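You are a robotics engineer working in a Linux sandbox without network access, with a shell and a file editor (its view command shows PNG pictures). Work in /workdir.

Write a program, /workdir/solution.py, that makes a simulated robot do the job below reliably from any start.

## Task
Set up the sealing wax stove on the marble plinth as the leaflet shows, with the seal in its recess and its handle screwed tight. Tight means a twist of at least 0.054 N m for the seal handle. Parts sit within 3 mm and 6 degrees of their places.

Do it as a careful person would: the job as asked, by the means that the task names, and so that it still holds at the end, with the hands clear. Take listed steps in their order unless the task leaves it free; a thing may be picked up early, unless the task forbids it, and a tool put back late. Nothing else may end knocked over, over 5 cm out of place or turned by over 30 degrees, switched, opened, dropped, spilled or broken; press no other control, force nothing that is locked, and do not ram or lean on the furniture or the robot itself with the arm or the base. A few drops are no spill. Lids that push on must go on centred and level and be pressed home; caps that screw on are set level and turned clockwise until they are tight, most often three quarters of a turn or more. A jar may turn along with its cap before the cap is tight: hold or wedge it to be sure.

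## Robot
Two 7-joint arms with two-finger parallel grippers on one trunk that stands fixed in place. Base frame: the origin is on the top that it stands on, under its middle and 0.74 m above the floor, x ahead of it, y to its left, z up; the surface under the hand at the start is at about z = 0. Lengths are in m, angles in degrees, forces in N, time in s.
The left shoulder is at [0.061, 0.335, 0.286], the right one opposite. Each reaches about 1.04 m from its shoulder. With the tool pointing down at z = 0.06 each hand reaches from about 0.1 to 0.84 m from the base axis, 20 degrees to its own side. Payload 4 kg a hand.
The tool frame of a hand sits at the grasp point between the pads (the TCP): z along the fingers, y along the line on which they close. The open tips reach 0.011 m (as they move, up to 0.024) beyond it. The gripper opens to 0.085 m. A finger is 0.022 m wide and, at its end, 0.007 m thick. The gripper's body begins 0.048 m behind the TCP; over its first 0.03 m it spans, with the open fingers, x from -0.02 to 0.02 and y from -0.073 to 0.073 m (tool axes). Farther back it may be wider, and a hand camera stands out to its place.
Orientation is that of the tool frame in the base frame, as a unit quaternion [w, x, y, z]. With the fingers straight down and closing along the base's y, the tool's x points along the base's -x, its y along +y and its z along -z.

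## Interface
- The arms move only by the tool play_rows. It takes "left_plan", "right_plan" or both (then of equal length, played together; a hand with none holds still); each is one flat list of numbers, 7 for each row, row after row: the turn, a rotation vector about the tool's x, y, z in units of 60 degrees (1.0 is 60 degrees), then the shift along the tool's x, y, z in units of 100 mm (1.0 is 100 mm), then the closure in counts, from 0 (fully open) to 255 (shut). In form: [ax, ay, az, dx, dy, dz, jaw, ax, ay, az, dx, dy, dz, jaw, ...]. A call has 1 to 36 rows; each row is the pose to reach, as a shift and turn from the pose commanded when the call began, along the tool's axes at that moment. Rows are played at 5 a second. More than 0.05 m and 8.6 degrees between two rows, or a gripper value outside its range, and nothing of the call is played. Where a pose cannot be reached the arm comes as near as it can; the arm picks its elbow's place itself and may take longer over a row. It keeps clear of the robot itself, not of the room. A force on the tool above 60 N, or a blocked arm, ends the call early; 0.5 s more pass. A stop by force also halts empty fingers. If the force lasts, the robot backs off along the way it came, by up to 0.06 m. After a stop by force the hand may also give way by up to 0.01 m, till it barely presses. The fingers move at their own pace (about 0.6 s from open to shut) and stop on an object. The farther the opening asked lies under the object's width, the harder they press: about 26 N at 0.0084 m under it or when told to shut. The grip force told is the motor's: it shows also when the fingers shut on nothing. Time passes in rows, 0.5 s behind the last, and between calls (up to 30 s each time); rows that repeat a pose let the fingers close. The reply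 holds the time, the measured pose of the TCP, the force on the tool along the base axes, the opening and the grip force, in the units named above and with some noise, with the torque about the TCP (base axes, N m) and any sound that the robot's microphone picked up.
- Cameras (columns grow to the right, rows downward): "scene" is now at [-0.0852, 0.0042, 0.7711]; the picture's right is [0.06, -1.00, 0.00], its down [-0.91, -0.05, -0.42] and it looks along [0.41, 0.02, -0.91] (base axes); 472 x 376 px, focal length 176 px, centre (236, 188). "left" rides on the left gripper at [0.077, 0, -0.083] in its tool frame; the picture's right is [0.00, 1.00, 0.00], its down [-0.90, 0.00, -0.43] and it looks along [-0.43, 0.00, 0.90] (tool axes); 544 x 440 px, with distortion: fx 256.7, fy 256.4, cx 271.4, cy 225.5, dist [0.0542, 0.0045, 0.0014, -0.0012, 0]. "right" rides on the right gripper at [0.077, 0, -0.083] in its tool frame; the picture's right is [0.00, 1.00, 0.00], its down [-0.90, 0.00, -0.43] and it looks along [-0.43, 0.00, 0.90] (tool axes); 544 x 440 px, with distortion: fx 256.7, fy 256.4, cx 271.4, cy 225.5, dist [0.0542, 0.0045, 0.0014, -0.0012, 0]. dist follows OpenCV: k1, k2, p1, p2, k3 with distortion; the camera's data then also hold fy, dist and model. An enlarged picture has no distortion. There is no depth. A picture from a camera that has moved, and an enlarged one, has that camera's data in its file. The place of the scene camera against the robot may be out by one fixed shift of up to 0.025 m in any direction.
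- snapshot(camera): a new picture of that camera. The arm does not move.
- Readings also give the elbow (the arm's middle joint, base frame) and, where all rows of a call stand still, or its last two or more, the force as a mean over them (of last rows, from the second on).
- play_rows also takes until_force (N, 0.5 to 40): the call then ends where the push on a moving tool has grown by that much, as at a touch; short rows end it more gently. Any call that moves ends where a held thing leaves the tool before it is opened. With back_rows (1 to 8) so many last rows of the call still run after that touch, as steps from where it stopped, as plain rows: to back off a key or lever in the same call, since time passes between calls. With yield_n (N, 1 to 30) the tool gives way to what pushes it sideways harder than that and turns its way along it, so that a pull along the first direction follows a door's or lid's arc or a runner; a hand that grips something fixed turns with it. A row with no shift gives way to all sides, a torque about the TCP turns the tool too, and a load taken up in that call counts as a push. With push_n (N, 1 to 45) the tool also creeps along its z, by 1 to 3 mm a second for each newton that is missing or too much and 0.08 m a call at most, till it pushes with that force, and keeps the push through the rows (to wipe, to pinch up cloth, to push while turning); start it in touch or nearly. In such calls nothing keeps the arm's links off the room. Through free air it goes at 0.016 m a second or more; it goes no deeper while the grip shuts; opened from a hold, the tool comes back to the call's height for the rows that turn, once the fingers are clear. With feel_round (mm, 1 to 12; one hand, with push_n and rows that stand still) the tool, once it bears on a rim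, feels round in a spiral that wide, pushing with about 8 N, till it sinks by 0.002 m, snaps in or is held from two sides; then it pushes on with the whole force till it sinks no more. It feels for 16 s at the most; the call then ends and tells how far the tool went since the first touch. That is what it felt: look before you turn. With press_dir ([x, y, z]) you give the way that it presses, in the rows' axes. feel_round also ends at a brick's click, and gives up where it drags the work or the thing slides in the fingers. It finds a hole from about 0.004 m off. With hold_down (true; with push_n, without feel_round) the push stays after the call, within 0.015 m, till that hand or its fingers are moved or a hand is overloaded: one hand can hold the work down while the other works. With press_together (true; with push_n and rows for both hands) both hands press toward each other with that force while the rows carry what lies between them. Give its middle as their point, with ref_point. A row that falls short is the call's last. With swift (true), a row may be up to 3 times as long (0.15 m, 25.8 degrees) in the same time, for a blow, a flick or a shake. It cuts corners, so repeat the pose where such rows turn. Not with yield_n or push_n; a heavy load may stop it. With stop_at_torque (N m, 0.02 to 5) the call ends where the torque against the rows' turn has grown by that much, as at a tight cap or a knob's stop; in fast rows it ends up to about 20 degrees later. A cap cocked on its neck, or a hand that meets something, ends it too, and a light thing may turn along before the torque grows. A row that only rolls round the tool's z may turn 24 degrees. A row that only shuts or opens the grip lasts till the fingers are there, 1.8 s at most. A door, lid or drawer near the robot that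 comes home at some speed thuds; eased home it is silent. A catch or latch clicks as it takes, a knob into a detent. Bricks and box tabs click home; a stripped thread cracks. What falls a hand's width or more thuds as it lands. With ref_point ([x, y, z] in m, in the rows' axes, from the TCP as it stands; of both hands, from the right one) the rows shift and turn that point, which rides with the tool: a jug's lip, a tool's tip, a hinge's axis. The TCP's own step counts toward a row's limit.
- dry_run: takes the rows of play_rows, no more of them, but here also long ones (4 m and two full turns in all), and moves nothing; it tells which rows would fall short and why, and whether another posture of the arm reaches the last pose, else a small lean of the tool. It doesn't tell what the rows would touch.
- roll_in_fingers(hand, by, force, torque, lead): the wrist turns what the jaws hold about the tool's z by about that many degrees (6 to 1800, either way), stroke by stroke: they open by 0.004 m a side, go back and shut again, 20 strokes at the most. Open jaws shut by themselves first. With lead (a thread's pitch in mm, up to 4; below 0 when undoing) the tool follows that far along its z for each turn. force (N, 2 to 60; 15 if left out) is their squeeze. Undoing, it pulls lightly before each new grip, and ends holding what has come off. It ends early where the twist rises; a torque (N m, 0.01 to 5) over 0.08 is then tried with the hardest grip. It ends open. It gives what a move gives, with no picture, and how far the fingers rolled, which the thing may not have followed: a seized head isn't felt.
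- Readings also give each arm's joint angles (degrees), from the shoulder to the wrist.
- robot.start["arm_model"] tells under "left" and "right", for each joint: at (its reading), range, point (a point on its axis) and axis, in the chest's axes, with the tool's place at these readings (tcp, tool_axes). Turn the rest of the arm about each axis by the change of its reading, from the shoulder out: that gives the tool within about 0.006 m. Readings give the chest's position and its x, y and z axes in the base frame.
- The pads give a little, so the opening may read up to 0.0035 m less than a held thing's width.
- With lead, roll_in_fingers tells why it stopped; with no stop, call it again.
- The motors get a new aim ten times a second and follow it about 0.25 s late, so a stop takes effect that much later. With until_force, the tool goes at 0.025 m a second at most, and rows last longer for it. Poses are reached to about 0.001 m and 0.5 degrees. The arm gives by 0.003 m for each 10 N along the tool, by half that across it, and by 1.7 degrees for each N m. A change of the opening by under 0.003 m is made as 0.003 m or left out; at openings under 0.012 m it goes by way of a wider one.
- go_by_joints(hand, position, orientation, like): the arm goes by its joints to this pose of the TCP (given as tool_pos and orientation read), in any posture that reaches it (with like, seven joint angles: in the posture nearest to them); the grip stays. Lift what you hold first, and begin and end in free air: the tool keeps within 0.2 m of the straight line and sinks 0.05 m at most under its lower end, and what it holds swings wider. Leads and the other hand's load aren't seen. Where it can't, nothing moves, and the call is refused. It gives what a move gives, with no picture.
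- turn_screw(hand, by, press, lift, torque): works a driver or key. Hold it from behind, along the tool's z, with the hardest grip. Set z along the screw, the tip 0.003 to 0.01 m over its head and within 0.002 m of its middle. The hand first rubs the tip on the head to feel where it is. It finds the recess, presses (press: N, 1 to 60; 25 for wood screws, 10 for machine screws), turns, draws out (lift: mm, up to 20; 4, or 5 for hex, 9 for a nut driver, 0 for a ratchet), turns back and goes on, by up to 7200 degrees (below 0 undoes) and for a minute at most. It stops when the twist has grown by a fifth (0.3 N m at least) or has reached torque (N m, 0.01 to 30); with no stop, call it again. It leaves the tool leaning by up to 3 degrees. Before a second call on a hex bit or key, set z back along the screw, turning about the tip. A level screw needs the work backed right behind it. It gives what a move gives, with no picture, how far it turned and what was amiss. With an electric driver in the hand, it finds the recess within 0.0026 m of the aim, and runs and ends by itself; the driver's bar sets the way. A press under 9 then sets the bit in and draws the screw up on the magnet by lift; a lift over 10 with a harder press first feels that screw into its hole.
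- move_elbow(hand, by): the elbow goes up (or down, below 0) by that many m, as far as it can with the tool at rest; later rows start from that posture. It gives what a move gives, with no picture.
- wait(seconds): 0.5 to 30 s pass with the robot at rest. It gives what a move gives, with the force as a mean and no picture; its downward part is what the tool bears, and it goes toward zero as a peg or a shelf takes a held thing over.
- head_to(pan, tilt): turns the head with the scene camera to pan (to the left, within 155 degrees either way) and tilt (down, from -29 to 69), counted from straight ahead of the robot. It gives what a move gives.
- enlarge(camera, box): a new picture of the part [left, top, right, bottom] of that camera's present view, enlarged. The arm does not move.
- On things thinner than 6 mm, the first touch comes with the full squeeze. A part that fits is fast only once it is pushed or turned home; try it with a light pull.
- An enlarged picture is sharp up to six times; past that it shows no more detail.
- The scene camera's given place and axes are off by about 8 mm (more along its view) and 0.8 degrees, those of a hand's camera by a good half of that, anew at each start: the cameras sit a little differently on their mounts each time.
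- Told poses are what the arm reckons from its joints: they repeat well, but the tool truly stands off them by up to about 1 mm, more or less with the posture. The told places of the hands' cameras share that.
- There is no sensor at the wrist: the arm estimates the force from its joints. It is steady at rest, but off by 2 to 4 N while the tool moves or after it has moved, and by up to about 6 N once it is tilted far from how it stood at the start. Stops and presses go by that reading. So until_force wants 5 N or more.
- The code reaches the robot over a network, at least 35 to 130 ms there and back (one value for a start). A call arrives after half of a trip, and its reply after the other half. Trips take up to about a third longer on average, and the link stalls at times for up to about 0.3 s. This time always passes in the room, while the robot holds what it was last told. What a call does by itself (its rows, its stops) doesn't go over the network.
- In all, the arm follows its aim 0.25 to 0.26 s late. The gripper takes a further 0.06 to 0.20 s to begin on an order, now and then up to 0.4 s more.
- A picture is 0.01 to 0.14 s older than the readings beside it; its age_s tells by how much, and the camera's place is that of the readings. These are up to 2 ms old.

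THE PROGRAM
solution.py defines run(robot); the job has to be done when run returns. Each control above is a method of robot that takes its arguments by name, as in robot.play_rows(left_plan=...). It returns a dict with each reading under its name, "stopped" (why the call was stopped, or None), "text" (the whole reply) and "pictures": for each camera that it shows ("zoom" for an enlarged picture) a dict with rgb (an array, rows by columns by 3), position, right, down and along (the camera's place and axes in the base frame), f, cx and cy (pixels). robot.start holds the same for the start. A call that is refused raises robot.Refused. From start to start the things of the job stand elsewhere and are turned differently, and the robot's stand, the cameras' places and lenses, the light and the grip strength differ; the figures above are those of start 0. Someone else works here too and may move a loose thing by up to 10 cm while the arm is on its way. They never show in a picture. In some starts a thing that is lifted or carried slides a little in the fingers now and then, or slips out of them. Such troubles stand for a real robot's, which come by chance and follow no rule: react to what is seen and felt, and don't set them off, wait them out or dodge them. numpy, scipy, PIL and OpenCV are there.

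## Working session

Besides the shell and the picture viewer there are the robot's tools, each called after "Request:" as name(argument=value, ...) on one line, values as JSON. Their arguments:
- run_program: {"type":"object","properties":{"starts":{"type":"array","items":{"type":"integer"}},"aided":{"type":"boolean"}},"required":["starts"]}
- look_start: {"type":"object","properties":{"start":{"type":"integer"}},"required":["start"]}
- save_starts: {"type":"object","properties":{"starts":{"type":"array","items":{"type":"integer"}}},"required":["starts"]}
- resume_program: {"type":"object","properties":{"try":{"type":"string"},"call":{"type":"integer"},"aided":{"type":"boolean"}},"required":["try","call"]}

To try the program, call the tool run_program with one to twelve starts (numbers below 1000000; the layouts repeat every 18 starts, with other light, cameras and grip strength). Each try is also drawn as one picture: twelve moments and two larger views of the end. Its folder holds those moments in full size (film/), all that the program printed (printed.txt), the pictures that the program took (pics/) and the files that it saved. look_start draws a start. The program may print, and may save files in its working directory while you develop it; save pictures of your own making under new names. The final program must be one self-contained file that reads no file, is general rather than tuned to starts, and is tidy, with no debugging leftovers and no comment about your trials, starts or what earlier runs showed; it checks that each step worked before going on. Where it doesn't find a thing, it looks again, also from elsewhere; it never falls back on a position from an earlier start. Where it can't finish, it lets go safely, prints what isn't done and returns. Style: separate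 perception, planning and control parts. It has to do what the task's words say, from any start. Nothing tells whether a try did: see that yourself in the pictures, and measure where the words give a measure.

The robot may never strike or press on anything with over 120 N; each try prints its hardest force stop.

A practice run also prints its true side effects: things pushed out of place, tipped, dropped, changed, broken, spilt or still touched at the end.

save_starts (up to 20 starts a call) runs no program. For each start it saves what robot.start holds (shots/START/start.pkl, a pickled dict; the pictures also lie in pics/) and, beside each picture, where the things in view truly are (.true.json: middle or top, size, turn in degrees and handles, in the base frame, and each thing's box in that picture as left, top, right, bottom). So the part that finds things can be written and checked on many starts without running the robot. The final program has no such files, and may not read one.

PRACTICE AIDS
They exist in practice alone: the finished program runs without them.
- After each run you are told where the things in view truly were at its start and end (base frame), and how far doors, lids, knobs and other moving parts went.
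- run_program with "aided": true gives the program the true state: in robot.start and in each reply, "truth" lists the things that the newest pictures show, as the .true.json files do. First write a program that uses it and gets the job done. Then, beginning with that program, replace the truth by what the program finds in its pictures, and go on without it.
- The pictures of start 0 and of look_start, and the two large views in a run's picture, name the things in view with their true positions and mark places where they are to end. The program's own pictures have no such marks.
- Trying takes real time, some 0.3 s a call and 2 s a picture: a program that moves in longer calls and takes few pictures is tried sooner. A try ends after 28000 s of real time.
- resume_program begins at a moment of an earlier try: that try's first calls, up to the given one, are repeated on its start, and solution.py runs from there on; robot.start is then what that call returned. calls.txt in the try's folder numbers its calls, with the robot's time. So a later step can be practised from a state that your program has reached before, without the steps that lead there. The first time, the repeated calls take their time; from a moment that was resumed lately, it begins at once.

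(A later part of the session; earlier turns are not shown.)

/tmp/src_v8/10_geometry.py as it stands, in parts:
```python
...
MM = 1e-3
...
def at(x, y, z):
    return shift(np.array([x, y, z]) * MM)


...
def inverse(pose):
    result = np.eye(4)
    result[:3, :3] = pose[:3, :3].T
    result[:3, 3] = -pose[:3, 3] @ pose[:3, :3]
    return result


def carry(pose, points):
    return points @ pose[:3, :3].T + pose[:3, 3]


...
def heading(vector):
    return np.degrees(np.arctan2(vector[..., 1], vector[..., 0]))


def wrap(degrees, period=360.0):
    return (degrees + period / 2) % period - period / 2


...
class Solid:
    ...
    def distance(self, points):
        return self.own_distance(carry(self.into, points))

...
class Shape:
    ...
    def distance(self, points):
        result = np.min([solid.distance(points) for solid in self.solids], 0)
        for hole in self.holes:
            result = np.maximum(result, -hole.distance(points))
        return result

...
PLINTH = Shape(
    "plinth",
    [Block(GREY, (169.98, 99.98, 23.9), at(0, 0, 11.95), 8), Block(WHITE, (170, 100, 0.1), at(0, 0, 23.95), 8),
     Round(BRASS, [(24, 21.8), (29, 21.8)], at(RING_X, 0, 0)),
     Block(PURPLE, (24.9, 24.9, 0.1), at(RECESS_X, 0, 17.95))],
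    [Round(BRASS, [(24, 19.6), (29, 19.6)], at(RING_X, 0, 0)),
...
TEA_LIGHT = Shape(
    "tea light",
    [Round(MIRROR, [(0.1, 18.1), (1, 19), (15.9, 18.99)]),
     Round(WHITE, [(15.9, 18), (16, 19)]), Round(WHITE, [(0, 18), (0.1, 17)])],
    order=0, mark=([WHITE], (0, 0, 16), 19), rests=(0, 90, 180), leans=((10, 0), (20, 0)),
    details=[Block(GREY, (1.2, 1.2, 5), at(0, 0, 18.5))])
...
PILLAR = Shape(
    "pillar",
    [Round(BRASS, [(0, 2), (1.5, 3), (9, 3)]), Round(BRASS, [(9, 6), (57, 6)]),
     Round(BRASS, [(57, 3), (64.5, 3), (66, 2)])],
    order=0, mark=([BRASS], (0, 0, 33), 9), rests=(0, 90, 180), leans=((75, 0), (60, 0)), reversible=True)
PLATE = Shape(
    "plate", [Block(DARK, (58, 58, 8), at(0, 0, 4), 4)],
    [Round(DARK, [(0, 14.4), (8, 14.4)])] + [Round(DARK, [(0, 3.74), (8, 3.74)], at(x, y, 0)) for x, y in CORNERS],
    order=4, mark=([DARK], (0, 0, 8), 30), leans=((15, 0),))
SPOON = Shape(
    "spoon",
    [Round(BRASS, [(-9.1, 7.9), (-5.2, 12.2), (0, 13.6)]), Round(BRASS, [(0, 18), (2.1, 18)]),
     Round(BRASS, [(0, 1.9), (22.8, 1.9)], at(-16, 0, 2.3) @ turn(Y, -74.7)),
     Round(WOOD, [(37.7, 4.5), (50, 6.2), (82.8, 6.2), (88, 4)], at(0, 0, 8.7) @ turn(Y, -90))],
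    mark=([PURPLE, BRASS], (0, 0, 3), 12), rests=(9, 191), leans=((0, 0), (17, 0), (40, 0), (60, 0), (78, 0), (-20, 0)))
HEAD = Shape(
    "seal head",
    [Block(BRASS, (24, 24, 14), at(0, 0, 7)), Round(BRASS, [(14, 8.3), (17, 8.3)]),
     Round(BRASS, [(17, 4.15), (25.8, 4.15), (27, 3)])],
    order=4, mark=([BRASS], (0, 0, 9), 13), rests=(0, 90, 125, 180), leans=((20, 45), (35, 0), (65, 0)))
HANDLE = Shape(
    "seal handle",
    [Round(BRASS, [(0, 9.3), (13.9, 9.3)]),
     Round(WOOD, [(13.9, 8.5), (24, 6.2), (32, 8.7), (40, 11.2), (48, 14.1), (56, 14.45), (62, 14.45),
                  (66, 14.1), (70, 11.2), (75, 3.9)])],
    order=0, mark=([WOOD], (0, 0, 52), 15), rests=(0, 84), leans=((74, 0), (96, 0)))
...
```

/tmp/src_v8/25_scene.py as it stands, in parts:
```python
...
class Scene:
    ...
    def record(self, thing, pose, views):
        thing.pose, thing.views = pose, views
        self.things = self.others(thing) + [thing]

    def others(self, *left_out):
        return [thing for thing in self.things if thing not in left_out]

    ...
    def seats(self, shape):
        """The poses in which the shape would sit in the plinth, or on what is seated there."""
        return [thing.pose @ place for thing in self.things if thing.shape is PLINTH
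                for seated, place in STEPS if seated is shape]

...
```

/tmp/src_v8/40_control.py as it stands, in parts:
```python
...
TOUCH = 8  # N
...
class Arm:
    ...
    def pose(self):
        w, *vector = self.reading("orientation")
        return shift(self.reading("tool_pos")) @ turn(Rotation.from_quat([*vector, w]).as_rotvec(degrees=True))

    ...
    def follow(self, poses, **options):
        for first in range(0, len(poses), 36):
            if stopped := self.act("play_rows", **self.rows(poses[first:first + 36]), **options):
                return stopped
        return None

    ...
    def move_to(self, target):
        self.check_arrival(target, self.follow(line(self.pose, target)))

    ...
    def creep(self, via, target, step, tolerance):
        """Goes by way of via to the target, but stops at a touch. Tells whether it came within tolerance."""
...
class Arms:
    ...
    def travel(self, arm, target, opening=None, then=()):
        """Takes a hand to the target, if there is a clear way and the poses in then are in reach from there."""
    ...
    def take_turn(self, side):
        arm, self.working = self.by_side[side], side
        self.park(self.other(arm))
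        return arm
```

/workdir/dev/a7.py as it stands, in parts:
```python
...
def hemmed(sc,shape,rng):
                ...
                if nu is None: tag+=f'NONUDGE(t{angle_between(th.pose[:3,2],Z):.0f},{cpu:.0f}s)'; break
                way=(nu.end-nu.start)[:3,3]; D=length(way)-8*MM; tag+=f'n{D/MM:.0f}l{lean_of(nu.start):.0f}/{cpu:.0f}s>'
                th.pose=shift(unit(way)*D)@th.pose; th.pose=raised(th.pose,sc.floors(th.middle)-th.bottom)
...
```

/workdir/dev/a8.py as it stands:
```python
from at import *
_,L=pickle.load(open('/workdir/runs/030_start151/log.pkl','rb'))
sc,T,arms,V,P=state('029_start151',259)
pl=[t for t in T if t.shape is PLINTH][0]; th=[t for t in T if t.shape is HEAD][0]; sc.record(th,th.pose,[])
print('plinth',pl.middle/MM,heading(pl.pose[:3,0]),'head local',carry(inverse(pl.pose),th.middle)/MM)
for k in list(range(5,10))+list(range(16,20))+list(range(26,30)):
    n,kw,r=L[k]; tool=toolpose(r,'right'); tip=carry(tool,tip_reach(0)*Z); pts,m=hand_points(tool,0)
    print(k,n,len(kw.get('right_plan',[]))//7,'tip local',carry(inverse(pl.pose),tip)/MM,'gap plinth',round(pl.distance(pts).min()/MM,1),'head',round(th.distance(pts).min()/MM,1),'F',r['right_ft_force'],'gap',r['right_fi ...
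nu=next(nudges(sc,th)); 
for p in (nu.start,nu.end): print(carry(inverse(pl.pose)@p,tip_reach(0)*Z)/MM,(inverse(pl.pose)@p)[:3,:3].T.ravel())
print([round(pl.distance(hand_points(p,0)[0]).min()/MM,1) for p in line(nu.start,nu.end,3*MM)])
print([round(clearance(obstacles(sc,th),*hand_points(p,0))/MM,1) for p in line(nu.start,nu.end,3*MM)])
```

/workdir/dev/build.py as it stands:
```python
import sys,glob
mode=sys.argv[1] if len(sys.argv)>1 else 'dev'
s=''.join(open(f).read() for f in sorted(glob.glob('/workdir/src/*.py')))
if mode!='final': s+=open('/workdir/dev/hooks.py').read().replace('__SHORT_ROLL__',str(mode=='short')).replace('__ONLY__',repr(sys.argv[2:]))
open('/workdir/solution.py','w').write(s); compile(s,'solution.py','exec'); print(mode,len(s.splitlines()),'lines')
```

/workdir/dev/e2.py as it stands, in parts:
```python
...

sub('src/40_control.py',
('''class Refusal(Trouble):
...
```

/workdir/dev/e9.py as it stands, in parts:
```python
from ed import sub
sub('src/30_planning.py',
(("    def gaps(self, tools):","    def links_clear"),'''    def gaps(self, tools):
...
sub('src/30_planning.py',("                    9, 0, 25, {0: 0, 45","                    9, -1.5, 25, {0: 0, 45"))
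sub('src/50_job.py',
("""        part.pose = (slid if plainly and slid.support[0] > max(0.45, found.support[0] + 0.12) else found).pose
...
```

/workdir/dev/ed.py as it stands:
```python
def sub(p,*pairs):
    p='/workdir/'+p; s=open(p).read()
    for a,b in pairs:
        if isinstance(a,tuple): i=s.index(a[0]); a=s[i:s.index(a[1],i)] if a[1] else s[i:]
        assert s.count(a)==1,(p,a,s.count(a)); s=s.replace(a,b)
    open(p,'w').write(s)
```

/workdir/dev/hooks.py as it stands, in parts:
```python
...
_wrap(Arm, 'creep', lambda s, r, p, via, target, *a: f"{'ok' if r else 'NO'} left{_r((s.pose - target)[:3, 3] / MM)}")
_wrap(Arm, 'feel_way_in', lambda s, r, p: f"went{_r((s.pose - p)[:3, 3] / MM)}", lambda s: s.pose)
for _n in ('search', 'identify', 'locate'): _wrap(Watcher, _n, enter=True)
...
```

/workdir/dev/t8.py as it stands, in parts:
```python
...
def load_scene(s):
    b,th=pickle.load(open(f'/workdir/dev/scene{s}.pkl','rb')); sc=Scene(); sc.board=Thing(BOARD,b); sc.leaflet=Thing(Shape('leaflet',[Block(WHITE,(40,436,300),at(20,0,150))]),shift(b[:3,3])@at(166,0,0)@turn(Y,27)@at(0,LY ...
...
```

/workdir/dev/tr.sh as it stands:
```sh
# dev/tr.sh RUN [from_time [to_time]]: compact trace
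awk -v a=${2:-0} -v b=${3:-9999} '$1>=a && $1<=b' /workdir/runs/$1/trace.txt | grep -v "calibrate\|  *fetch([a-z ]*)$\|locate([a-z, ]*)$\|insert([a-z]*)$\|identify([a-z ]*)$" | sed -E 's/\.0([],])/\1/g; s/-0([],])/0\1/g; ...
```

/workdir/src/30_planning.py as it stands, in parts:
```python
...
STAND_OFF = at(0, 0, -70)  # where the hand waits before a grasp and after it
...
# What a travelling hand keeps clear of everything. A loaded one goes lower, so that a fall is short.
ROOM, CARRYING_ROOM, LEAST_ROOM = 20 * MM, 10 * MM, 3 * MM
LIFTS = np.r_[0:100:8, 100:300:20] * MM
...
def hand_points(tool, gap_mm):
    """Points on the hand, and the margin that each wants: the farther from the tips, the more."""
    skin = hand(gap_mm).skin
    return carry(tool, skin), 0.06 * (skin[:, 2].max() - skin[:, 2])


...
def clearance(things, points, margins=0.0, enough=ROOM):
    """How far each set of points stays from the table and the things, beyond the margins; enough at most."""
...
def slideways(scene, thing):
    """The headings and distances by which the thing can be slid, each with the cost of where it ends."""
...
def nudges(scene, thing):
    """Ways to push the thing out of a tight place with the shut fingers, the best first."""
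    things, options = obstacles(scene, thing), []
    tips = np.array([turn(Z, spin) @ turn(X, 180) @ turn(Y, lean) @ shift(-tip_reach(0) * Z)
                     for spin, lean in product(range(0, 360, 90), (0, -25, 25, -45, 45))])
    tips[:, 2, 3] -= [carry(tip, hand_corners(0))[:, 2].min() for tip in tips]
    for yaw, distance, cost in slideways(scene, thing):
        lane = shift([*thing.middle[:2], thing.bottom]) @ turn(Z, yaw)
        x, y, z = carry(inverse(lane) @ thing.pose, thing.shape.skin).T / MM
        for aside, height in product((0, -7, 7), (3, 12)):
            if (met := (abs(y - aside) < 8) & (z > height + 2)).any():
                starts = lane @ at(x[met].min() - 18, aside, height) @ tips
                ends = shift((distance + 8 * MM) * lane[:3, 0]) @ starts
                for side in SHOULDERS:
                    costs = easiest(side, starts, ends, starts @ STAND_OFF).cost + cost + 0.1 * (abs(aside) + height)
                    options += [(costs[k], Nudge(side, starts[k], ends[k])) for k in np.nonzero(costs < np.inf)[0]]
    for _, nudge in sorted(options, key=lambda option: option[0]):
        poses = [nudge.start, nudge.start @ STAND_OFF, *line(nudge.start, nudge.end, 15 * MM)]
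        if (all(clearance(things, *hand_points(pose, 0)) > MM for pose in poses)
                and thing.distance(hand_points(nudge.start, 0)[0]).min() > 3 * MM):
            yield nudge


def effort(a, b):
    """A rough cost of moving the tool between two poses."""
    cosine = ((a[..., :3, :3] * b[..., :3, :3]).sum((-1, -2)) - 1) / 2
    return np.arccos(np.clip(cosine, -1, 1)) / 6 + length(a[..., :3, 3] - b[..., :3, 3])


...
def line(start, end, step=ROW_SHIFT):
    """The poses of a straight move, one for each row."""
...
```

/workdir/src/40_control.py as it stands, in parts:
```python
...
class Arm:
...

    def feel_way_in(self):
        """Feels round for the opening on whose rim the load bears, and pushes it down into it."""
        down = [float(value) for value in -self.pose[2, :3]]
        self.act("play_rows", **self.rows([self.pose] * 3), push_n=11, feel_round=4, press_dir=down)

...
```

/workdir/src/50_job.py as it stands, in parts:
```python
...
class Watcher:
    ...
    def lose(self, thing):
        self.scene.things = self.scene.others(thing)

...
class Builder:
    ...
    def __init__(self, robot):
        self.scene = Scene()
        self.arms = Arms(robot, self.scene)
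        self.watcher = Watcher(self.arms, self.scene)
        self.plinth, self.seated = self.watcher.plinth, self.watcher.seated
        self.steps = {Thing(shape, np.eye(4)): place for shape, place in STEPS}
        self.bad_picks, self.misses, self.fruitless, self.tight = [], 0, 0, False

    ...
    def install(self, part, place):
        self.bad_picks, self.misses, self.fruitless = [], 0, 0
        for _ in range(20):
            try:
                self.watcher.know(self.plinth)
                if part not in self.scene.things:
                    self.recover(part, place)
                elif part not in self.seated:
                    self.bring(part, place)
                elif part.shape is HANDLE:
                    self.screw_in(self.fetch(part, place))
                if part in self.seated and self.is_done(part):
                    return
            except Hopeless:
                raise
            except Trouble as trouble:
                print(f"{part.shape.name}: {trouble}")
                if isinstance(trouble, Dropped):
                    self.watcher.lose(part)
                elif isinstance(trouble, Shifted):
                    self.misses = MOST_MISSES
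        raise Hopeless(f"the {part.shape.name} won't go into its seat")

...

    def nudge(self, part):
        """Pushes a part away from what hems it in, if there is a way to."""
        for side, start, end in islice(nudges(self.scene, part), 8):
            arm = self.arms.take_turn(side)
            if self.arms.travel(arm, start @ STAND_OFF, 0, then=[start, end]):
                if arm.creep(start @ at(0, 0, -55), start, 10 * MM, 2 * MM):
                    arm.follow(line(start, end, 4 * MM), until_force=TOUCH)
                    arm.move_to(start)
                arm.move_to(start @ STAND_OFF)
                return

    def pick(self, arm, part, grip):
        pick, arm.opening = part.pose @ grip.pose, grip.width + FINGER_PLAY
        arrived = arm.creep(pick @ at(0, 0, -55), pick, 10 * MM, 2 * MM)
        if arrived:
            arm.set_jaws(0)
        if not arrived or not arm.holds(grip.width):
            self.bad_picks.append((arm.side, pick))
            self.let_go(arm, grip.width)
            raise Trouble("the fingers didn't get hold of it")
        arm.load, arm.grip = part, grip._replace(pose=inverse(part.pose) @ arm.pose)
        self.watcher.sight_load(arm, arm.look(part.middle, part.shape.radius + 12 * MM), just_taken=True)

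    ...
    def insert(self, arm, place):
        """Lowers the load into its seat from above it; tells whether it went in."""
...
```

```bash
cd /workdir && python - <<'E'
import sys; sys.path.insert(0,'dev')
from ed import sub
sub('src/30_planning.py',
("product((0, -7, 7), (3, 12))","product((0, -7, 7), (5, 12))"),
("""        poses = [nudge.start, nudge.start @ STAND_OFF, *line(nudge.start, nudge.end, 15 * MM)]
        if (all(clearance(things, *hand_points(pose, 0)) > MM for pose in poses)
                and thing.distance(hand_points(nudge.start, 0)[0]).min() > 3 * MM):
            yield nudge
""","""        if clearance(things + [thing], *hand_points(nudge.start, 0)) > NUDGING_ROOM and all(
                clearance(things, *hand_points(pose, 0)) > NUDGING_ROOM
                for end in (nudge.end, nudge.start @ STAND_OFF) for pose in line(nudge.start, end, 8 * MM)):
            yield nudge
"""),
("x[met].min() - 18,","x[met].min() - 22,"),
("(distance + 8 * MM) * lane","(distance + 11 * MM) * lane"),
("ROOM, CARRYING_ROOM, LEAST_ROOM = 20 * MM, 10 * MM, 3 * MM","ROOM, CARRYING_ROOM, NUDGING_ROOM, LEAST_ROOM = 20 * MM, 10 * MM, 4 * MM, 3 * MM"))
sub('src/50_job.py',
(('    def nudge(self, part):','    def pick(self, arm, part, grip):'),'''    def nudge(self, part):
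        """Pushes a part away from what hems it in, if there is a way that hasn't been blocked before."""
        def untried(nudge):
            return all(effort(start, nudge.start) > 0.1 for start in self.bad_nudges)

        for side, start, end in islice(filter(untried, nudges(self.scene, part)), 8):
            arm = self.arms.take_turn(side)
            if self.arms.travel(arm, start @ STAND_OFF, 0, then=[start, end]):
                if not arm.push(start, end):
                    self.bad_nudges.append(start)
                    self.watcher.lose(self.plinth)
                return

'''),
("self.bad_picks, self.misses, self.fruitless, self.tight = [], 0, 0, False","self.bad_picks, self.bad_nudges, self.misses, self.fruitless, self.tight = [], [], 0, 0, False"),
("        self.bad_picks, self.misses, self.fruitless = [], 0, 0\n","        self.bad_picks, self.bad_nudges, self.misses, self.fruitless = [], [], 0, 0\n"))
sub('src/40_control.py',
('    def feel_way_in(self):','''    def push(self, start, end):
        """Comes down to start, goes across to end, and back the same way. Tells whether nothing blocked it."""
        done = self.creep(start @ at(0, 0, -55), start, 10 * MM, 2 * MM)
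        if done:
            done = not self.follow(line(start, end, 4 * MM), until_force=TOUCH)
            self.move_to(start)
        self.move_to(start @ STAND_OFF)
        return done

    def feel_way_in(self):'''))
E
awk 'length>120{print FILENAME": "FNR}' src/*.py
sed -i "s/^_wrap(Arm, 'feel_way_in'/_wrap(Arm, 'push', lambda s, r, p, a, b: f\"{'ok' if r else 'NO'} {_pd(s.side, a)} by{_r((b - a)[:3, 3] \/ MM, 0)}\")\n&/" dev/hooks.py
cd dev; sed -i 's/D=length(way)-8\*MM/D=length(way)-11*MM/' a7.py; time python a8.py | tail -4 | cut -c1-250; (timeout 500 python a7.py 0 2 3 > /tmp/a7a.txt 2>&1 & timeout 500 python a7.py 5 6 10 > /tmp/a7b.txt 2>&1; wait); cat /tmp/a7a.txt /tmp/a7b.txt | grep ">\|NO\|STUCK\|Error"
```

```text
[102.18  51.73   8.17] [ 0.53  0.73 -0.42  0.81 -0.59 -0.   -0.25 -0.34 -0.91]
[36.74 99.46  8.17] [ 0.53  0.73 -0.42  0.81 -0.59 -0.   -0.25 -0.34 -0.91]
[np.float64(6.9), np.float64(6.3), np.float64(6.4), np.float64(6.3), np.float64(6.3), np.float64(6.3), np.float64(6.3), np.float64(6.4), np.float64(7.1), np.float64(8.3), np.float64(9.9), np.float64(10.8), np.float64(12.1), np.float64(13.7), np.float
[np.float64(5.3), np.float64(5.3), np.float64(5.3), np.float64(5.3), np.float64(5.3), np.float64(5.3), np.float64(5.3), np.float64(5.3), np.float64(5.3), np.float64(5.3), np.float64(5.3), np.float64(5.3), np.float64(5.3), np.float64(5.3), np.float64(
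0 spoon  ok ok ok n70l25/5s>ok
0 seal head  ok ok ok ok ok n20l45/25s>NONUDGE(t90,25s)
2 spoon  n70l0/17s>n70l0/5s>ok ok ok ok
3 seal head  ok n70l0/14s>ok ok ok ok n70l0/5s>ok
5 spoon  ok n20l25/15s>n20l25/14s>n70l25/9s>ok ok n70l25/14s>ok
5 seal head  ok ok ok ok n20l25/24s>n20l25/23s>NONUDGE(t180,25s) n70l25/15s>ok
6 seal head  ok ok ok n70l45/17s>ok n20l25/24s>n20l25/23s>n20l25/24s>n20l25/25s>STUCK n70l0/10s>ok
real	0m4.415s
user	0m4.541s
sys	0m0.077s
```

```bash
cd /workdir/dev && python resume.py 029_start151 259 dev >/dev/null 2>&1; wc -l ../solution.py
```

```text
2212 ../solution.py
```

Request:
resume_program(try="029_start151", call=259)

```text
start 151: the program ran to its end; ended at 918 s after 140 calls; force stops 0; side effects: none; picture: runs/031_start151/film.png
truly, at the start (base frame, m): marble plinth middle [0.3, -0.143, 0.026], turned -114.0 degrees; tea light middle [0.215, 0.086, 0.019], turned -174.0 degrees; brass pillar middle [0.257, 0.227, 0.046], turned -90.0 degrees; brass pillar middle [0.257, 0.167, 0.046], turned -90.0 degrees; brass pillar middle [0.327, 0.228, 0.046], turned -90.0 degrees; brass pillar middle [0.327, 0.168, 0.046], turned -90.0 degrees; stove plate middle [0.358, 0.088, 0.027], turned -90.0 degrees; melting spoon middle [0.399, -0.342, 0.027], turned -93.0 degrees; square seal head middle [0.189, -0.29, 0.02], turned 124.0 degrees; seal handle middle [0.252, -0.377, 0.024], turned 33.0 degrees; wax stove leaflet middle [0.604, -0.092, 0.133], turned -92.0 degrees; blue project board middle [0.339, -0.072, 0.012], turned -90.0 degrees
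truly, at the end (base frame, m): marble plinth middle [0.3, -0.143, 0.026], turned -114.0 degrees; tea light middle [0.315, -0.111, 0.043], turned 134.0 degrees; brass pillar middle [0.342, -0.101, 0.059], turned -69.0 degrees; brass pillar middle [0.303, -0.084, 0.059], turned -14.0 degrees; brass pillar middle [0.286, -0.122, 0.059], turned -174.0 degrees; brass pillar middle [0.325, -0.139, 0.059], turned -175.0 degrees; stove plate middle [0.314, -0.111, 0.087], turned 156.0 degrees; melting spoon middle [0.329, -0.079, 0.094], turned -114.0 degrees; square seal head middle [0.279, -0.191, 0.043], turned 66.0 degrees; seal handle middle [0.279, -0.191, 0.085], turned -46.0 degrees; towel middle [0.315, 0.558, 0.008], its own corners [[0.434, 0.708, 0.003], [0.252, 0.722, 0.001], [0.238, 0.407, 0.001], [0.367, 0.402, 0.001]], 44% lying open
seal head: no hand can get at the seal head
seal head: no hand can get at the seal head
The stove is set up and the seal's handle is tight.
```

```bash
cd /workdir; cp -r src /tmp/src_v9; W=170 bash dev/tr.sh 031_start151 | sed -n 1,40p
cd dev; cat > a9.py <<'E'
"""draws the hemmed-in cases that nudging doesn't solve"""
import sys; args=sys.argv[1:]; sys.argv=sys.argv[:1]
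from a7 import *
out=[]
for s,want in ((0,5),(5,4),(6,4)):
    sc=load_scene(s); rng=np.random.default_rng(s); P=[t for t in sc.things if t.shape is PLINTH][0]; done=[]
    for shape,seat in seats(P.pose):
        src=[t for t in sc.things if t.shape is shape and t not in done][0]; done.append(src)
        for k in range({PILLAR:1,HANDLE:3,TEA_LIGHT:2,HEAD:6,PLATE:3,SPOON:4}[shape]):
            base=sc.things; sc.things=sc.others(src); th=hemmed(sc,shape,rng); sc.record(th,th.pose,[])
            if shape is HEAD and k==want:
                loc=inverse(P.pose)@th.pose; print(s,'local',carry(loc,HEAD.middle)/MM,'axis',loc[:3,2],'world',th.middle/MM,'plinth yaw',round(heading(P.pose[:3,0])))
                W=sorted(slideways(sc,th),key=lambda w:w[2]); print('  ways',[(round(wrap(y-heading(P.pose[:3,0]))),d,round(c,1)) for y,d,c in W[:8]],len(W))
                out.append((s,[(t.shape.name,t.pose) for t in sc.things]))
            sc.things=base
        src.pose=seat
pickle.dump(out,open('/tmp/hard.pkl','wb'))
E
python a9.py 2>&1 | sed 's/np.float64//g'
```

```text
 0.0 c0 p0 install(head)
 0.0 c0 p0 search(head)
 523.1 c1 p0 travel(right) ok [497,-236,327] lean7 j[11,24,0,73,-2,90,-11]
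 524.1 c4 p2 accept(head) ok s[0.76] [329.9,-236,21.3]
 524.1 c4 p2 nudge(head)
 537.6 c6 p2 travel(right) ok [326,-293,105] lean25 j[-12,27,2,125,-25,49,-26]
 541.2 c7 p2 creep() ok left[-0.4,-0.3,-0.6]
 548.0 c10 p2 push() ok [312,-267,42] lean25 by[70,40,0]
 548.0 c10 p2 fetch(head) TROUBLE no hand can get at the head
 548.0 c10 p2 search(head)
 551.2 c11 p2 travel(right) ok [497,-236,327] lean7 j[10,24,-2,72,-1,90,-12]
 552.8 c14 p4 accept(head) ok s[0.58] [339,-213.3,23.7]
 552.8 c14 p4 nudge(head)
 571.1 c16 p4 travel(right) ok [394,-190,105] lean25 j[13,38,0,100,-12,65,-21]
 574.6 c17 p4 creep() ok left[0.8,-0.1,-0.2]
 581.5 c20 p4 push() ok [365,-182,42] lean25 by[-21,-78,0]
 581.5 c20 p4 fetch(head) TROUBLE no hand can get at the head
 581.5 c20 p4 search(head)
 583.6 c21 p4 travel(right) ok [506,-213,327] lean7 j[13,26,0,69,-2,92,-14]
 585.2 c24 p6 accept(head) ok s[0.7] [310.8,-248.2,23.1]
 595.8 c29 p6 travel(right) ok [381,-261,94] lean40 j[3,48,0,91,-9,80,-8]
 596.8 c31 p7 accept(head) ok s[0.63,0.86] d[-0.5,-2,0.4] r[-0.3,3.3,0.2]
 608.6 c32 p7 creep() ok left[-0.8,-1.1,-0.5]
 609.8 c34 p8 sight_load(right) s[0.59,0.81] d[-3.9,-0.2,-4.2] r[-2.4,-16.5,-2.7] gap24.0
 611.0 c35 p8 set_down(right)
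 616.5 c38 p8 travel(right) ok [408,-249,63] lean20 j[-2,35,1,117,-29,41,-44]
 617.4 c40 p9 sight_load(right) s[0.83,0.85] d[0.1,0,-0.1] r[0,0.1,0] gap24.0
 621.2 c41 p9 creep() ok left[0.6,0.5,4.5]
 624.6 c45 p10 accept(head) ok s[0.67] d[2.7,-6.7,5.1] r[33.3,11.5,1.8]
 631.7 c47 p10 travel(right) ok [390,-196,101] lean30 j[73,38,41,116,7,43,-114]
 632.6 c49 p11 accept(head) ok s[0.67,0.57] d[0.4,0.1,0] r[0,0,0.1]
 639.3 c50 p11 creep() ok left[-0.4,-0.9,0.5]
 640.4 c52 p12 sight_load(right) s[0.63,0.64] d[-0.8,0.2,-0.2] r[2,0.7,0] gap24.0
 641.7 c53 p12 set_down(right)
 653.5 c59 p12 travel(right) ok [406,-244,52] lean43 j[-15,47,0,110,-42,58,-21] cpu2.1
 654.4 c61 p13 sight_load(right) s[0.65,0.67] d[0,0.1,-0.2] r[0.3,0.1,0] gap24.0
 657.7 c62 p13 creep() ok left[0.7,-0.2,9.6]
 660.9 c66 p14 accept(head) ok s[0.66] d[1.1,-2.1,-4.4] r[7.5,15,89.1]
 665.6 c67 p14 travel(right) ok [414,-228,113] lean10 j[15,30,-2,108,1,52,1]
 666.8 c69 p15 accept(head) ok s[0.68,0.72] d[-0.2,-2.7,0.1] r[0.2,0,0.2]
0 local [-98.28  -0.25  12.8 ] axis [ 0.06 -1.    0.  ] world [426.99   2.47  23.  ] plinth yaw 160
  ways [(155, 0.04, (1.8)), (170, 0.04, (1.9)), (125, 0.07, (2.0)), (140, 0.04, (2.2)), (-145, 0.04, (2.2)), (-175, 0.04, (2.2)), (-160, 0.04, (2.4)), (140, 0.07, (2.5))] 34
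5 local [-98.37 -29.75  14.27] axis [-0.  0. -1.] world [ 438.26 -114.55   24.5 ] plinth yaw -179
  ways [(-106, 0.07, (2.1)), (-91, 0.07, (2.3)), (-136, 0.04, (2.4)), (134, 0.04, (2.6)), (-151, 0.04, (2.6)), (149, 0.04, (2.6)), (-166, 0.04, (3.1)), (164, 0.04, (3.1))] 34
6 local [-101.78    8.24   14.19] axis [-0. -0. -1.] world [273.92 -79.21  24.5 ] plinth yaw 0
  ways [(165, 0.07, (1.5)), (180, 0.04, (1.6)), (150, 0.07, (1.6)), (-165, 0.04, (1.6)), (165, 0.04, (1.6)), (180, 0.07, (1.7)), (135, 0.07, (1.7)), (-150, 0.04, (1.9))] 39
```

```bash
cd /workdir; python dev/build.py short light=2 pillar=1 plate=2 spoon=3 head=3 handle=2
```

```text
short 2192 lines
```

Request:
run_program(starts=[156,157,158,159,160,161])

```text
start 156: the program ran to its end; ended at 1239 s after 610 calls; force stops 0; side effects: none; picture: runs/032_start156/film.png
truly, at the start (base frame, m): marble plinth middle [0.327, -0.201, 0.026], turned -19.0 degrees; tea light middle [0.403, 0.172, 0.019], turned -167.0 degrees; brass pillar middle [0.33, 0.235, 0.046], turned -90.0 degrees; brass pillar middle [0.33, 0.175, 0.046], turned -90.0 degrees; stove plate middle [0.36, 0.095, 0.027], turned -90.0 degrees; melting spoon middle [0.283, -0.397, 0.019], turned 41.0 degrees; square seal head middle [0.162, -0.113, 0.014], turned 75.0 degrees; seal handle middle [0.129, -0.331, 0.013], turned -20.0 degrees; wax stove leaflet middle [0.595, -0.065, 0.133], turned -90.0 degrees; blue project board middle [0.34, -0.065, 0.012], turned -90.0 degrees; towel middle [0.315, 0.558, 0.008], its own corners [[0.434, 0.708, 0.003], [0.252, 0.722, 0.001], [0.238, 0.407, 0.001], [0.367, 0.402, 0.001]], 44% lying open
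truly, at the end (base frame, m): marble plinth middle [0.327, -0.201, 0.026], turned -19.0 degrees; tea light middle [0.294, -0.191, 0.043], turned 159.0 degrees; brass pillar middle [0.281, -0.163, 0.059], turned 27.0 degrees; brass pillar middle [0.268, -0.203, 0.059], turned -63.0 degrees; brass pillar middle [0.307, -0.217, 0.059], turned 173.0 degrees; brass pillar middle [0.321, -0.176, 0.059], turned -138.0 degrees; stove plate middle [0.294, -0.19, 0.087], turned 72.0 degrees; melting spoon middle [0.261, -0.179, 0.094], turned -19.0 degrees; square seal head middle [0.376, -0.218, 0.043], turned 70.0 degrees; seal handle middle [0.376, -0.218, 0.088], turned -25.0 degrees; towel middle [0.315, 0.558, 0.008], its own corners [[0.434, 0.708, 0.003], [0.252, 0.722, 0.001], [0.238, 0.407, 0.001], [0.367, 0.402, 0.001]], 44% lying open
tea light: it has slipped out of the fingers
tea light: it has slipped out of the fingers
pillar: it has slipped out of the fingers
pillar: it has slipped out of the fingers
pillar: it has slipped out of the fingers
pillar: it has slipped out of the fingers
plate: it has slipped out of the fingers
plate: it has slipped out of the fingers
spoon: it has slipped out of the fingers
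spoon: it has slipped out of the fingers
spoon: it has slipped out of the fingers
seal head: it has slipped out of the fingers
seal head: it has slipped out of the fingers
seal head: it has slipped out of the fingers
seal handle: it has slipped out of the fingers
seal handle: it has slipped out of the fingers
Not done: tightening the seal handle.

start 157: the program ran to its end; ended at 1164 s after 550 calls; force stops 0; side effects: none; picture: runs/032_start157/film.png
truly, at the start (base frame, m): marble plinth middle [0.383, -0.13, 0.026], turned -170.0 degrees; tea light middle [0.424, 0.012, 0.019], turned 34.0 degrees; brass pillar middle [0.26, 0.285, 0.046], turned -90.0 degrees; brass pillar middle [0.26, 0.225, 0.046], turned -90.0 degrees; brass pillar middle [0.33, 0.285, 0.046], turned -90.0 degrees; brass pillar middle [0.33, 0.225, 0.046], turned -90.0 degrees; stove plate middle [0.36, 0.145, 0.027], turned -90.0 degrees; melting spoon middle [0.398, -0.325, 0.024], turned -76.0 degrees; square seal head middle [0.174, -0.054, 0.012], turned 26.0 degrees; seal handle middle [0.163, -0.146, 0.013], turned -161.0 degrees; wax stove leaflet middle [0.609, 0.049, 0.133], turned -92.0 degrees; blue project board middle [0.34, -0.015, 0.012], turned -90.0 degrees; towel middle [0.315, 0.608, 0.008], its own corners [[0.434, 0.758, 0.003], [0.252, 0.772, 0.001], [0.238, 0.457, 0.001], [0.368, 0.451, 0.001]], 44% lying open
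truly, at the end (base frame, m): marble plinth middle [0.383, -0.13, 0.026], turned -170.0 degrees; tea light middle [0.418, -0.124, 0.043], turned 25.0 degrees; brass pillar middle [0.442, -0.14, 0.059], turned -102.0 degrees; brass pillar middle [0.435, -0.1, 0.059], turned -169.0 degrees; brass pillar middle [0.393, -0.107, 0.059], turned -108.0 degrees; brass pillar middle [0.401, -0.148, 0.059], turned -115.0 degrees; stove plate middle [0.417, -0.124, 0.087], turned -170.0 degrees; melting spoon middle [0.451, -0.118, 0.094], turned -169.0 degrees; square seal head middle [0.332, -0.139, 0.043], turned -81.0 degrees; seal handle middle [0.332, -0.139, 0.089], turned 78.0 degrees; towel middle [0.315, 0.608, 0.008], its own corners [[0.434, 0.758, 0.003], [0.252, 0.772, 0.001], [0.238, 0.457, 0.001], [0.368, 0.451, 0.001]], 44% lying open
tea light: the fingers didn't get hold of it
tea light: it has slipped out of the fingers
tea light: it has slipped out of the fingers
pillar: it has slipped out of the fingers
pillar: it has slipped out of the fingers
pillar: it has slipped out of the fingers
pillar: it has slipped out of the fingers
plate: it has slipped out of the fingers
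plate: it has slipped out of the fingers
spoon: it has slipped out of the fingers
spoon: it has slipped out of the fingers
spoon: it has slipped out of the fingers
seal head: it has slipped out of the fingers
seal head: it has slipped out of the fingers
seal head: it has slipped out of the fingers
seal handle: it has slipped out of the fingers
seal handle: it has slipped out of the fingers
Not done: tightening the seal handle.

start 158: the program ran to its end; ended at 1245 s after 592 calls; force stops 0; side effects: none; picture: runs/032_start158/film.png
truly, at the start (base frame, m): marble plinth middle [0.298, 0.004, 0.026], turned 91.0 degrees; tea light middle [0.213, 0.257, 0.019], turned -114.0 degrees; brass pillar middle [0.26, 0.335, 0.046], turned -90.0 degrees; brass pillar middle [0.26, 0.275, 0.046], turned -90.0 degrees; brass pillar middle [0.33, 0.335, 0.046], turned -90.0 degrees; brass pillar middle [0.33, 0.275, 0.046], turned -90.0 degrees; stove plate middle [0.36, 0.195, 0.027], turned -90.0 degrees; melting spoon middle [0.483, -0.219, 0.015], turned 167.0 degrees; square seal head middle [0.214, -0.275, 0.025], turned 131.0 degrees; seal handle middle [0.173, -0.23, 0.018], turned -121.0 degrees; blue project board middle [0.34, 0.035, 0.012], turned -90.0 degrees; wax stove leaflet middle [0.595, 0.046, 0.133], turned -91.0 degrees; towel middle [0.315, 0.658, 0.008], its own corners [[0.434, 0.808, 0.003], [0.252, 0.822, 0.001], [0.238, 0.507, 0.001], [0.368, 0.501, 0.001]], 44% lying open
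truly, at the end (base frame, m): marble plinth middle [0.298, 0.004, 0.026], turned 91.0 degrees; brass pillar middle [0.278, -0.052, 0.059], turned -74.0 degrees; brass pillar middle [0.319, -0.052, 0.059], turned -95.0 degrees; brass pillar middle [0.319, -0.01, 0.059], turned -95.0 degrees; brass pillar middle [0.277, -0.01, 0.059], turned 157.0 degrees; stove plate middle [0.298, -0.03, 0.087], turned -89.0 degrees; melting spoon middle [0.299, -0.066, 0.094], turned 90.0 degrees; seal handle middle [0.297, 0.056, 0.089], turned 19.0 degrees; towel middle [0.315, 0.658, 0.008], its own corners [[0.434, 0.808, 0.003], [0.252, 0.822, 0.001], [0.238, 0.507, 0.001], [0.368, 0.501, 0.001]], 44% lying open
tea light: it has slipped out of the fingers
tea light: it has slipped out of the fingers
pillar: it has slipped out of the fingers
pillar: it has slipped out of the fingers
pillar: it has slipped out of the fingers
pillar: it has slipped out of the fingers
plate: it has slipped out of the fingers
plate: it has slipped out of the fingers
plate: it has slipped out of the fingers
spoon: it has slipped out of the fingers
spoon: it has slipped out of the fingers
spoon: it has slipped out of the fingers
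seal head: it has slipped out of the fingers
seal head: it has slipped out of the fingers
seal head: it has slipped out of the fingers
seal handle: it has slipped out of the fingers
seal handle: it has slipped out of the fingers
Not done: tightening the seal handle.

start 159: the program ran to its end; ended at 878 s after 356 calls; force stops 0; side effects: none; picture: runs/032_start159/film.png
truly, at the start (base frame, m): marble plinth middle [0.275, -0.066, 0.026], turned 162.0 degrees; tea light middle [0.429, -0.022, 0.019], turned -85.0 degrees; brass pillar middle [0.33, 0.235, 0.046], turned -90.0 degrees; brass pillar middle [0.33, 0.175, 0.046], turned -90.0 degrees; stove plate middle [0.36, 0.095, 0.027], turned -90.0 degrees; melting spoon middle [0.47, -0.371, 0.015], turned 149.0 degrees; square seal head middle [0.162, -0.298, 0.011], turned -176.0 degrees; seal handle middle [0.155, -0.349, 0.013], turned 131.0 degrees; wax stove leaflet middle [0.605, -0.06, 0.133], turned -92.0 degrees; blue project board middle [0.34, -0.065, 0.012], turned -90.0 degrees
truly, at the end (base frame, m): marble plinth middle [0.275, -0.066, 0.026], turned 162.0 degrees; tea light middle [0.308, -0.077, 0.043], turned -109.0 degrees; brass pillar middle [0.335, -0.063, 0.059], turned -95.0 degrees; brass pillar middle [0.298, -0.013, 0.017], turned -104.0 degrees; brass pillar middle [0.282, -0.091, 0.059], turned -37.0 degrees; stove plate middle [0.36, 0.095, 0.027], turned -90.0 degrees; melting spoon middle [0.47, -0.372, 0.015], turned 150.0 degrees; square seal head middle [0.162, -0.298, 0.011], turned -176.0 degrees; seal handle middle [0.155, -0.349, 0.013], turned 131.0 degrees; towel middle [0.315, 0.558, 0.008], its own corners [[0.434,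 0.708, 0.003], [0.252, 0.722, 0.001], [0.238, 0.407, 0.001], [0.368, 0.401, 0.001]], 44% lying open
tea light: it has slipped out of the fingers
tea light: it has slipped out of the fingers
pillar: it has slipped out of the fingers
pillar: it has slipped out of the fingers
pillar: it has slipped out of the fingers
pillar: it has slipped out of the fingers
pillar: the fingers didn't get hold of it
pillar: the fingers didn't get hold of it
pillar: the fingers didn't get hold of it
pillar: the fingers didn't get hold of it
pillar: the fingers didn't get hold of it
pillar: the fingers didn't get hold of it
pillar: no hand can get at the pillar
pillar: no hand can get at the pillar
pillar: no hand can get at the pillar
pillar: no hand can get at the pillar
Stopped: no hand can get at the pillar
Not done: seating the pillar; seating the plate; seating the spoon; seating the seal head; seating the seal handle; tightening the seal handle.

start 160: the program ran to its end; ended at 1435 s after 636 calls; force stops 0; side effects: none; picture: runs/032_start160/film.png
truly, at the start (base frame, m): marble plinth middle [0.38, -0.207, 0.026], turned 149.0 degrees; tea light middle [0.211, 0.044, 0.019], turned -34.0 degrees; brass pillar middle [0.26, 0.117, 0.046], turned -90.0 degrees; brass pillar middle [0.26, 0.057, 0.046], turned -90.0 degrees; brass pillar middle [0.33, 0.117, 0.046], turned -90.0 degrees; brass pillar middle [0.33, 0.057, 0.046], turned -90.0 degrees; stove plate middle [0.36, -0.023, 0.027], turned -90.0 degrees; melting spoon middle [0.298, -0.474, 0.019], turned -42.0 degrees; square seal head middle [0.173, -0.111, 0.012], turned 159.0 degrees; seal handle middle [0.189, -0.342, 0.017], turned -168.0 degrees; wax stove leaflet middle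 [0.604, -0.176, 0.133], turned -89.0 degrees; blue project board middle [0.341, -0.183, 0.012], turned -90.0 degrees
truly, at the end (base frame, m): marble plinth middle [0.38, -0.207, 0.026], turned 149.0 degrees; tea light middle [0.409, -0.224, 0.043], turned -51.0 degrees; brass pillar middle [0.418, -0.253, 0.059], turned 46.0 degrees; brass pillar middle [0.439, -0.217, 0.059], turned -173.0 degrees; brass pillar middle [0.402, -0.196, 0.059], turned -180.0 degrees; brass pillar middle [0.381, -0.232, 0.059], turned -142.0 degrees; stove plate middle [0.41, -0.225, 0.087], turned -120.0 degrees; melting spoon middle [0.44, -0.243, 0.094], turned 150.0 degrees; square seal head middle [0.335, -0.18, 0.043], turned 58.0 degrees; seal handle middle [0.335, -0.18, 0.089], turned -150.0 degrees; towel middle [0.315, 0.458, 0.008], its own corners [[0.434, 0.608, 0.003], [0.252, 0.622, 0.001], [0.238, 0.307, 0.001], [0.367, 0.302, 0.001]], 44% lying open
tea light: it has slipped out of the fingers
pillar: it has slipped out of the fingers
pillar: it has slipped out of the fingers
pillar: it has slipped out of the fingers
pillar: it has slipped out of the fingers
pillar: the fingers didn't get hold of it
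pillar: the fingers didn't get hold of it
pillar: the fingers didn't get hold of it
pillar: the fingers didn't get hold of it
plate: it is no longer where it was
plate: it has slipped out of the fingers
spoon: it has slipped out of the fingers
spoon: it has slipped out of the fingers
spoon: it has slipped out of the fingers
seal head: it has slipped out of the fingers
seal head: it has slipped out of the fingers
seal head: it has slipped out of the fingers
seal handle: it has slipped out of the fingers
seal handle: it has slipped out of the fingers
Not done: tightening the seal handle.

start 161: the program ran to its end; ended at 720 s after 327 calls; force stops 0; side effects: wax spoon is still touched; picture: runs/032_start161/film.png
truly, at the start (base frame, m): marble plinth middle [0.303, -0.198, 0.026], turned -59.0 degrees; tea light middle [0.341, -0.052, 0.019], turned -3.0 degrees; brass pillar middle [0.21, 0.185, 0.046], turned -90.0 degrees; brass pillar middle [0.21, 0.125, 0.046], turned -90.0 degrees; brass pillar middle [0.28, 0.185, 0.046], turned -90.0 degrees; brass pillar middle [0.28, 0.125, 0.046], turned -90.0 degrees; stove plate middle [0.31, 0.045, 0.027], turned -90.0 degrees; melting spoon middle [0.35, -0.473, 0.019], turned 119.0 degrees; square seal head middle [0.138, -0.138, 0.02], turned 121.0 degrees; seal handle middle [0.112, -0.201, 0.013], turned -102.0 degrees; wax stove leaflet middle [0.556, -0.21, 0.133], turned -88.0 degrees; blue project board middle [0.29, -0.115, 0.012], turned -90.0 degrees
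truly, at the end (base frame, m): marble plinth middle [0.303, -0.198, 0.026], turned -59.0 degrees; tea light middle [0.285, -0.169, 0.043], turned -5.0 degrees; brass pillar middle [0.256, -0.16, 0.059], turned 120.0 degrees; brass pillar middle [0.278, -0.196, 0.059], turned 132.0 degrees; brass pillar middle [0.314, -0.175, 0.059], turned 45.0 degrees; stove plate middle [0.285, -0.168, 0.087], turned -60.0 degrees; melting spoon middle [0.322, -0.581, 0.211], turned 0.0 degrees; square seal head middle [0.138, -0.137, 0.02], turned 120.0 degrees; seal handle middle [0.112, -0.201, 0.013], turned -102.0 degrees; towel middle [0.265, 0.508, 0.008], its own corners [[0.384, 0.658, 0.003], [0.202, 0.672, 0.001], [0.188, 0.357, 0.001], [0.317, 0.352, 0.001]], 44% lying open
tea light: it has slipped out of the fingers
tea light: it has slipped out of the fingers
pillar: it has slipped out of the fingers
pillar: it has slipped out of the fingers
pillar: it has slipped out of the fingers
pillar: it has slipped out of the fingers
plate: it has slipped out of the fingers
spoon: it has slipped out of the fingers
spoon: no hand can get at the spoon
spoon: it has slipped out of the fingers
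spoon: there is no room to set it down
spoon: there is no room to set it down
spoon: there is no room to set it down
spoon: there is no room to set it down
spoon: there is no room to set it down
spoon: there is no room to set it down
spoon: there is no room to set it down
spoon: there is no room to set it down
spoon: there is no room to set it down
spoon: there is no room to set it down
spoon: there is no room to set it down
spoon: there is no room to set it down
spoon: there is no room to set it down
spoon: there is no room to set it down
Stopped: the spoon won't go into its seat
Not done: seating the spoon; seating the seal head; seating the seal handle; tightening the seal handle.
```

```bash
cd /workdir; echo == 159; W=135 bash dev/tr.sh 032_start159 | tac | sed '/DROP/q' | tac | grep -v "travel(.*) ok \[300\|search(" | head -48; echo == 161; W=135 bash dev/tr.sh 032_start161 | tac | sed '/DROP/q' | tac | head -24
```

```text
== 159
 447.4 c215 p61 DROP pillar at [316,-9,80] bottom 47
 454.5 c220 p61 travel(left) ok [353,-10,303] lean12 j[57,15,1,91,11,68,-59]
 456.1 c223 p63 accept(pillar) ok s[0.76] [345.2,-21.1,16.7]
 468.9 c225 p63 travel(left) ok [350,-7,101] lean10 j[44,31,2,109,-17,37,-102]
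 469.8 c227 p64 accept(pillar) ok s[0.8] d[3.1,0.3,-0.2] r[0,0,0.2]
 487.8 c234 p64 travel(right) ok [427,-45,98] lean30 j[8,55,-33,77,4,74,128]
 488.8 c236 p65 accept(pillar) ok s[0.71] d[1,0.2,0.8] r[-1.1,-3.5,-0.5]
 494.5 c237 p65 creep() ok left[-0.4,0,0.8]
 497.9 c240 p65 fetch(pillar) TROUBLE the fingers didn't get hold of it
 518.0 c247 p65 travel(left) ok [427,-45,101] lean30 j[30,66,-29,48,11,97,147]
 519.0 c249 p66 accept(pillar) ok s[0.74] d[-0.4,0.8,0.1] r[0,0,0.1]
 525.0 c250 p66 creep() ok left[0.5,0.3,-0.3]
 528.5 c253 p66 fetch(pillar) TROUBLE the fingers didn't get hold of it
 546.6 c259 p66 travel(right) ok [421,-64,98] lean33 j[17,45,-1,91,-30,66,-12]
 547.6 c261 p67 accept(pillar) ok s[0.65] d[-1.7,-0.6,-0.5] r[1.1,3.7,0.5]
 555.9 c266 p67 travel(right) ok [426,-44,98] lean30 j[25,49,1,78,-21,76,-32]
 556.9 c268 p68 accept(pillar) ok s[0.59] d[-0.2,0.2,0.1] r[0.1,0.2,-0.3]
 563.5 c269 p68 creep() ok left[0,-0.4,0.1]
 566.8 c272 p68 fetch(pillar) TROUBLE the fingers didn't get hold of it
 588.6 c282 p68 travel(left) ok [425,-45,98] lean30 j[39,62,-1,50,-10,96,-21]
 589.6 c284 p69 accept(pillar) ok s[0.68] d[-4.2,-3.8,0.1] r[0,0.2,7.5]
 596.0 c285 p69 creep() ok left[0.3,1,-0.3]
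 599.5 c288 p69 fetch(pillar) TROUBLE the fingers didn't get hold of it
 611.2 c291 p69 travel(left) ok [348,-3,100] lean10 j[72,35,41,112,-46,46,-83]
 612.9 c293 p70 accept(pillar) ok s[0.76] d[-0.8,-0.9,-0.6] r[-0.2,-1.3,2.4]
 639.2 c299 p70 travel(right) ok [412,-11,102] lean25 j[25,56,-31,68,17,86,116]
 640.3 c301 p71 accept(pillar) ok s[0.72] d[0.8,0.3,0.4] r[0,-0.1,-0.3]
 649.9 c302 p71 creep() ok left[0.7,0.2,0.7]
 653.4 c305 p71 fetch(pillar) TROUBLE the fingers didn't get hold of it
 673.4 c310 p71 travel(left) ok [413,-11,103] lean25 j[2,61,-59,81,27,68,133]
 674.4 c312 p72 accept(pillar) ok s[0.78] d[-0.5,0.7,-0.2] r[0,-0.3,0.2]
 684.1 c313 p72 creep() ok left[-0.1,-0.1,-0.1]
 687.8 c316 p72 fetch(pillar) TROUBLE the fingers didn't get hold of it
 702.1 c318 p72 travel(right) ok [406,-55,103] lean25 j[-12,57,-63,96,29,57,120]
 703.0 c320 p73 accept(pillar) ok s[0.72] d[0.4,-0.7,0.1] r[0,0.1,-1.4]
 717.4 c324 p73 travel(right) ok [345,-3,100] lean10 j[52,37,-2,97,8,55,23]
 719.0 c326 p74 accept(pillar) ok s[0.77] d[-0.8,-0.7,0] r[0.1,0.9,0.1]
 719.0 c326 p74 nudge(pillar)
 747.3 c328 p74 travel(right) ok [309,60,89] lean45 j[72,70,28,48,-11,109,-155]
 750.9 c329 p74 creep() ok left[0,-0.4,-0.5]
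 757.8 c332 p74 push() ok [297,12,40] lean45 by[78,-21,0]
 757.8 c332 p74 fetch(pillar) TROUBLE no hand can get at the pillar
 763.9 c333 p74 travel(right) ok [379,-25,303] lean12 j[52,13,2,93,10,66,-53]
 765.5 c336 p76 accept(pillar) ok s[0.76] [340.3,-26.3,16.9]
 765.5 c336 p76 nudge(pillar)
 793.1 c338 p76 travel(right) ok [312,58,89] lean45 j[71,69,26,48,-8,109,-157]
 796.7 c339 p76 creep() ok left[-0.2,0,0]
 803.5 c342 p76 push() ok [299,10,39] lean45 by[78,-21,0]
== 161
 636.6 c302 p70 DROP spoon at [288,-195,113] bottom 102
 642.1 c306 p70 search(spoon)
 643.9 c307 p70 travel(left) ok [325,-195,303] lean12 j[69,36,0,58,11,82,-70]
 645.5 c310 p72 accept(spoon) ok s[0.69] [254.4,-227.4,32.1]
 664.7 c312 p72 travel(left) ok [300,580,220] lean0 j[-44,11,2,112,0,57,17]
 671.3 c314 p72 travel(right) ok [258,-254,110] lean21 j[1,20,-1,133,-18,44,38]
 672.3 c316 p73 accept(spoon) ok s[0.68] d[1.1,1.5,1.2] r[0.3,-0.1,-0.3]
 677.3 c317 p73 creep() ok left[-0.5,0,0.5]
 678.5 c319 p74 sight_load(right) s[0.71,0.7] d[0,-0.1,-0.1] r[0,0.2,-0.4] gap12.3
 680.7 c320 p74 set_down(right)
 680.7 c320 p74 travel(right) NO [184,-22,56] lean39 j[2,27,-4,139,-24,32,42] cpu9.1
 680.7 c320 p74 travel(right) NO [181,-18,56] lean39 j[2,27,-4,139,-24,32,42] cpu7.9
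 680.7 c320 p74 travel(right) NO [181,-12,56] lean39 j[2,27,-4,139,-24,32,42] cpu10.3
 680.7 c320 p74 travel(right) NO [189,-25,56] lean39 j[2,27,-4,139,-24,32,42] cpu7.7
 680.7 c320 p74 set_down(right) TROUBLE there is no room to set it down
 680.7 c320 p74 set_down(right)
 680.7 c320 p74 travel(right) NO [184,-22,56] lean39 j[2,27,-4,139,-24,32,42] cpu9.8
 680.7 c320 p74 travel(right) NO [181,-18,56] lean39 j[2,27,-4,139,-24,32,42] cpu7.9
 680.7 c320 p74 travel(right) NO [181,-12,56] lean39 j[2,27,-4,139,-24,32,42] cpu10.0
 680.7 c320 p74 travel(right) NO [189,-25,56] lean39 j[2,27,-4,139,-24,32,42] cpu7.2
 680.7 c320 p74 set_down(right) TROUBLE there is no room to set it down
 680.7 c320 p74 set_down(right)
 680.7 c320 p74 travel(right) NO [184,-22,56] lean39 j[2,27,-4,139,-24,32,42] cpu9.0
 680.7 c320 p74 travel(right) NO [181,-18,56] lean39 j[2,27,-4,139,-24,32,42] cpu7.9
```

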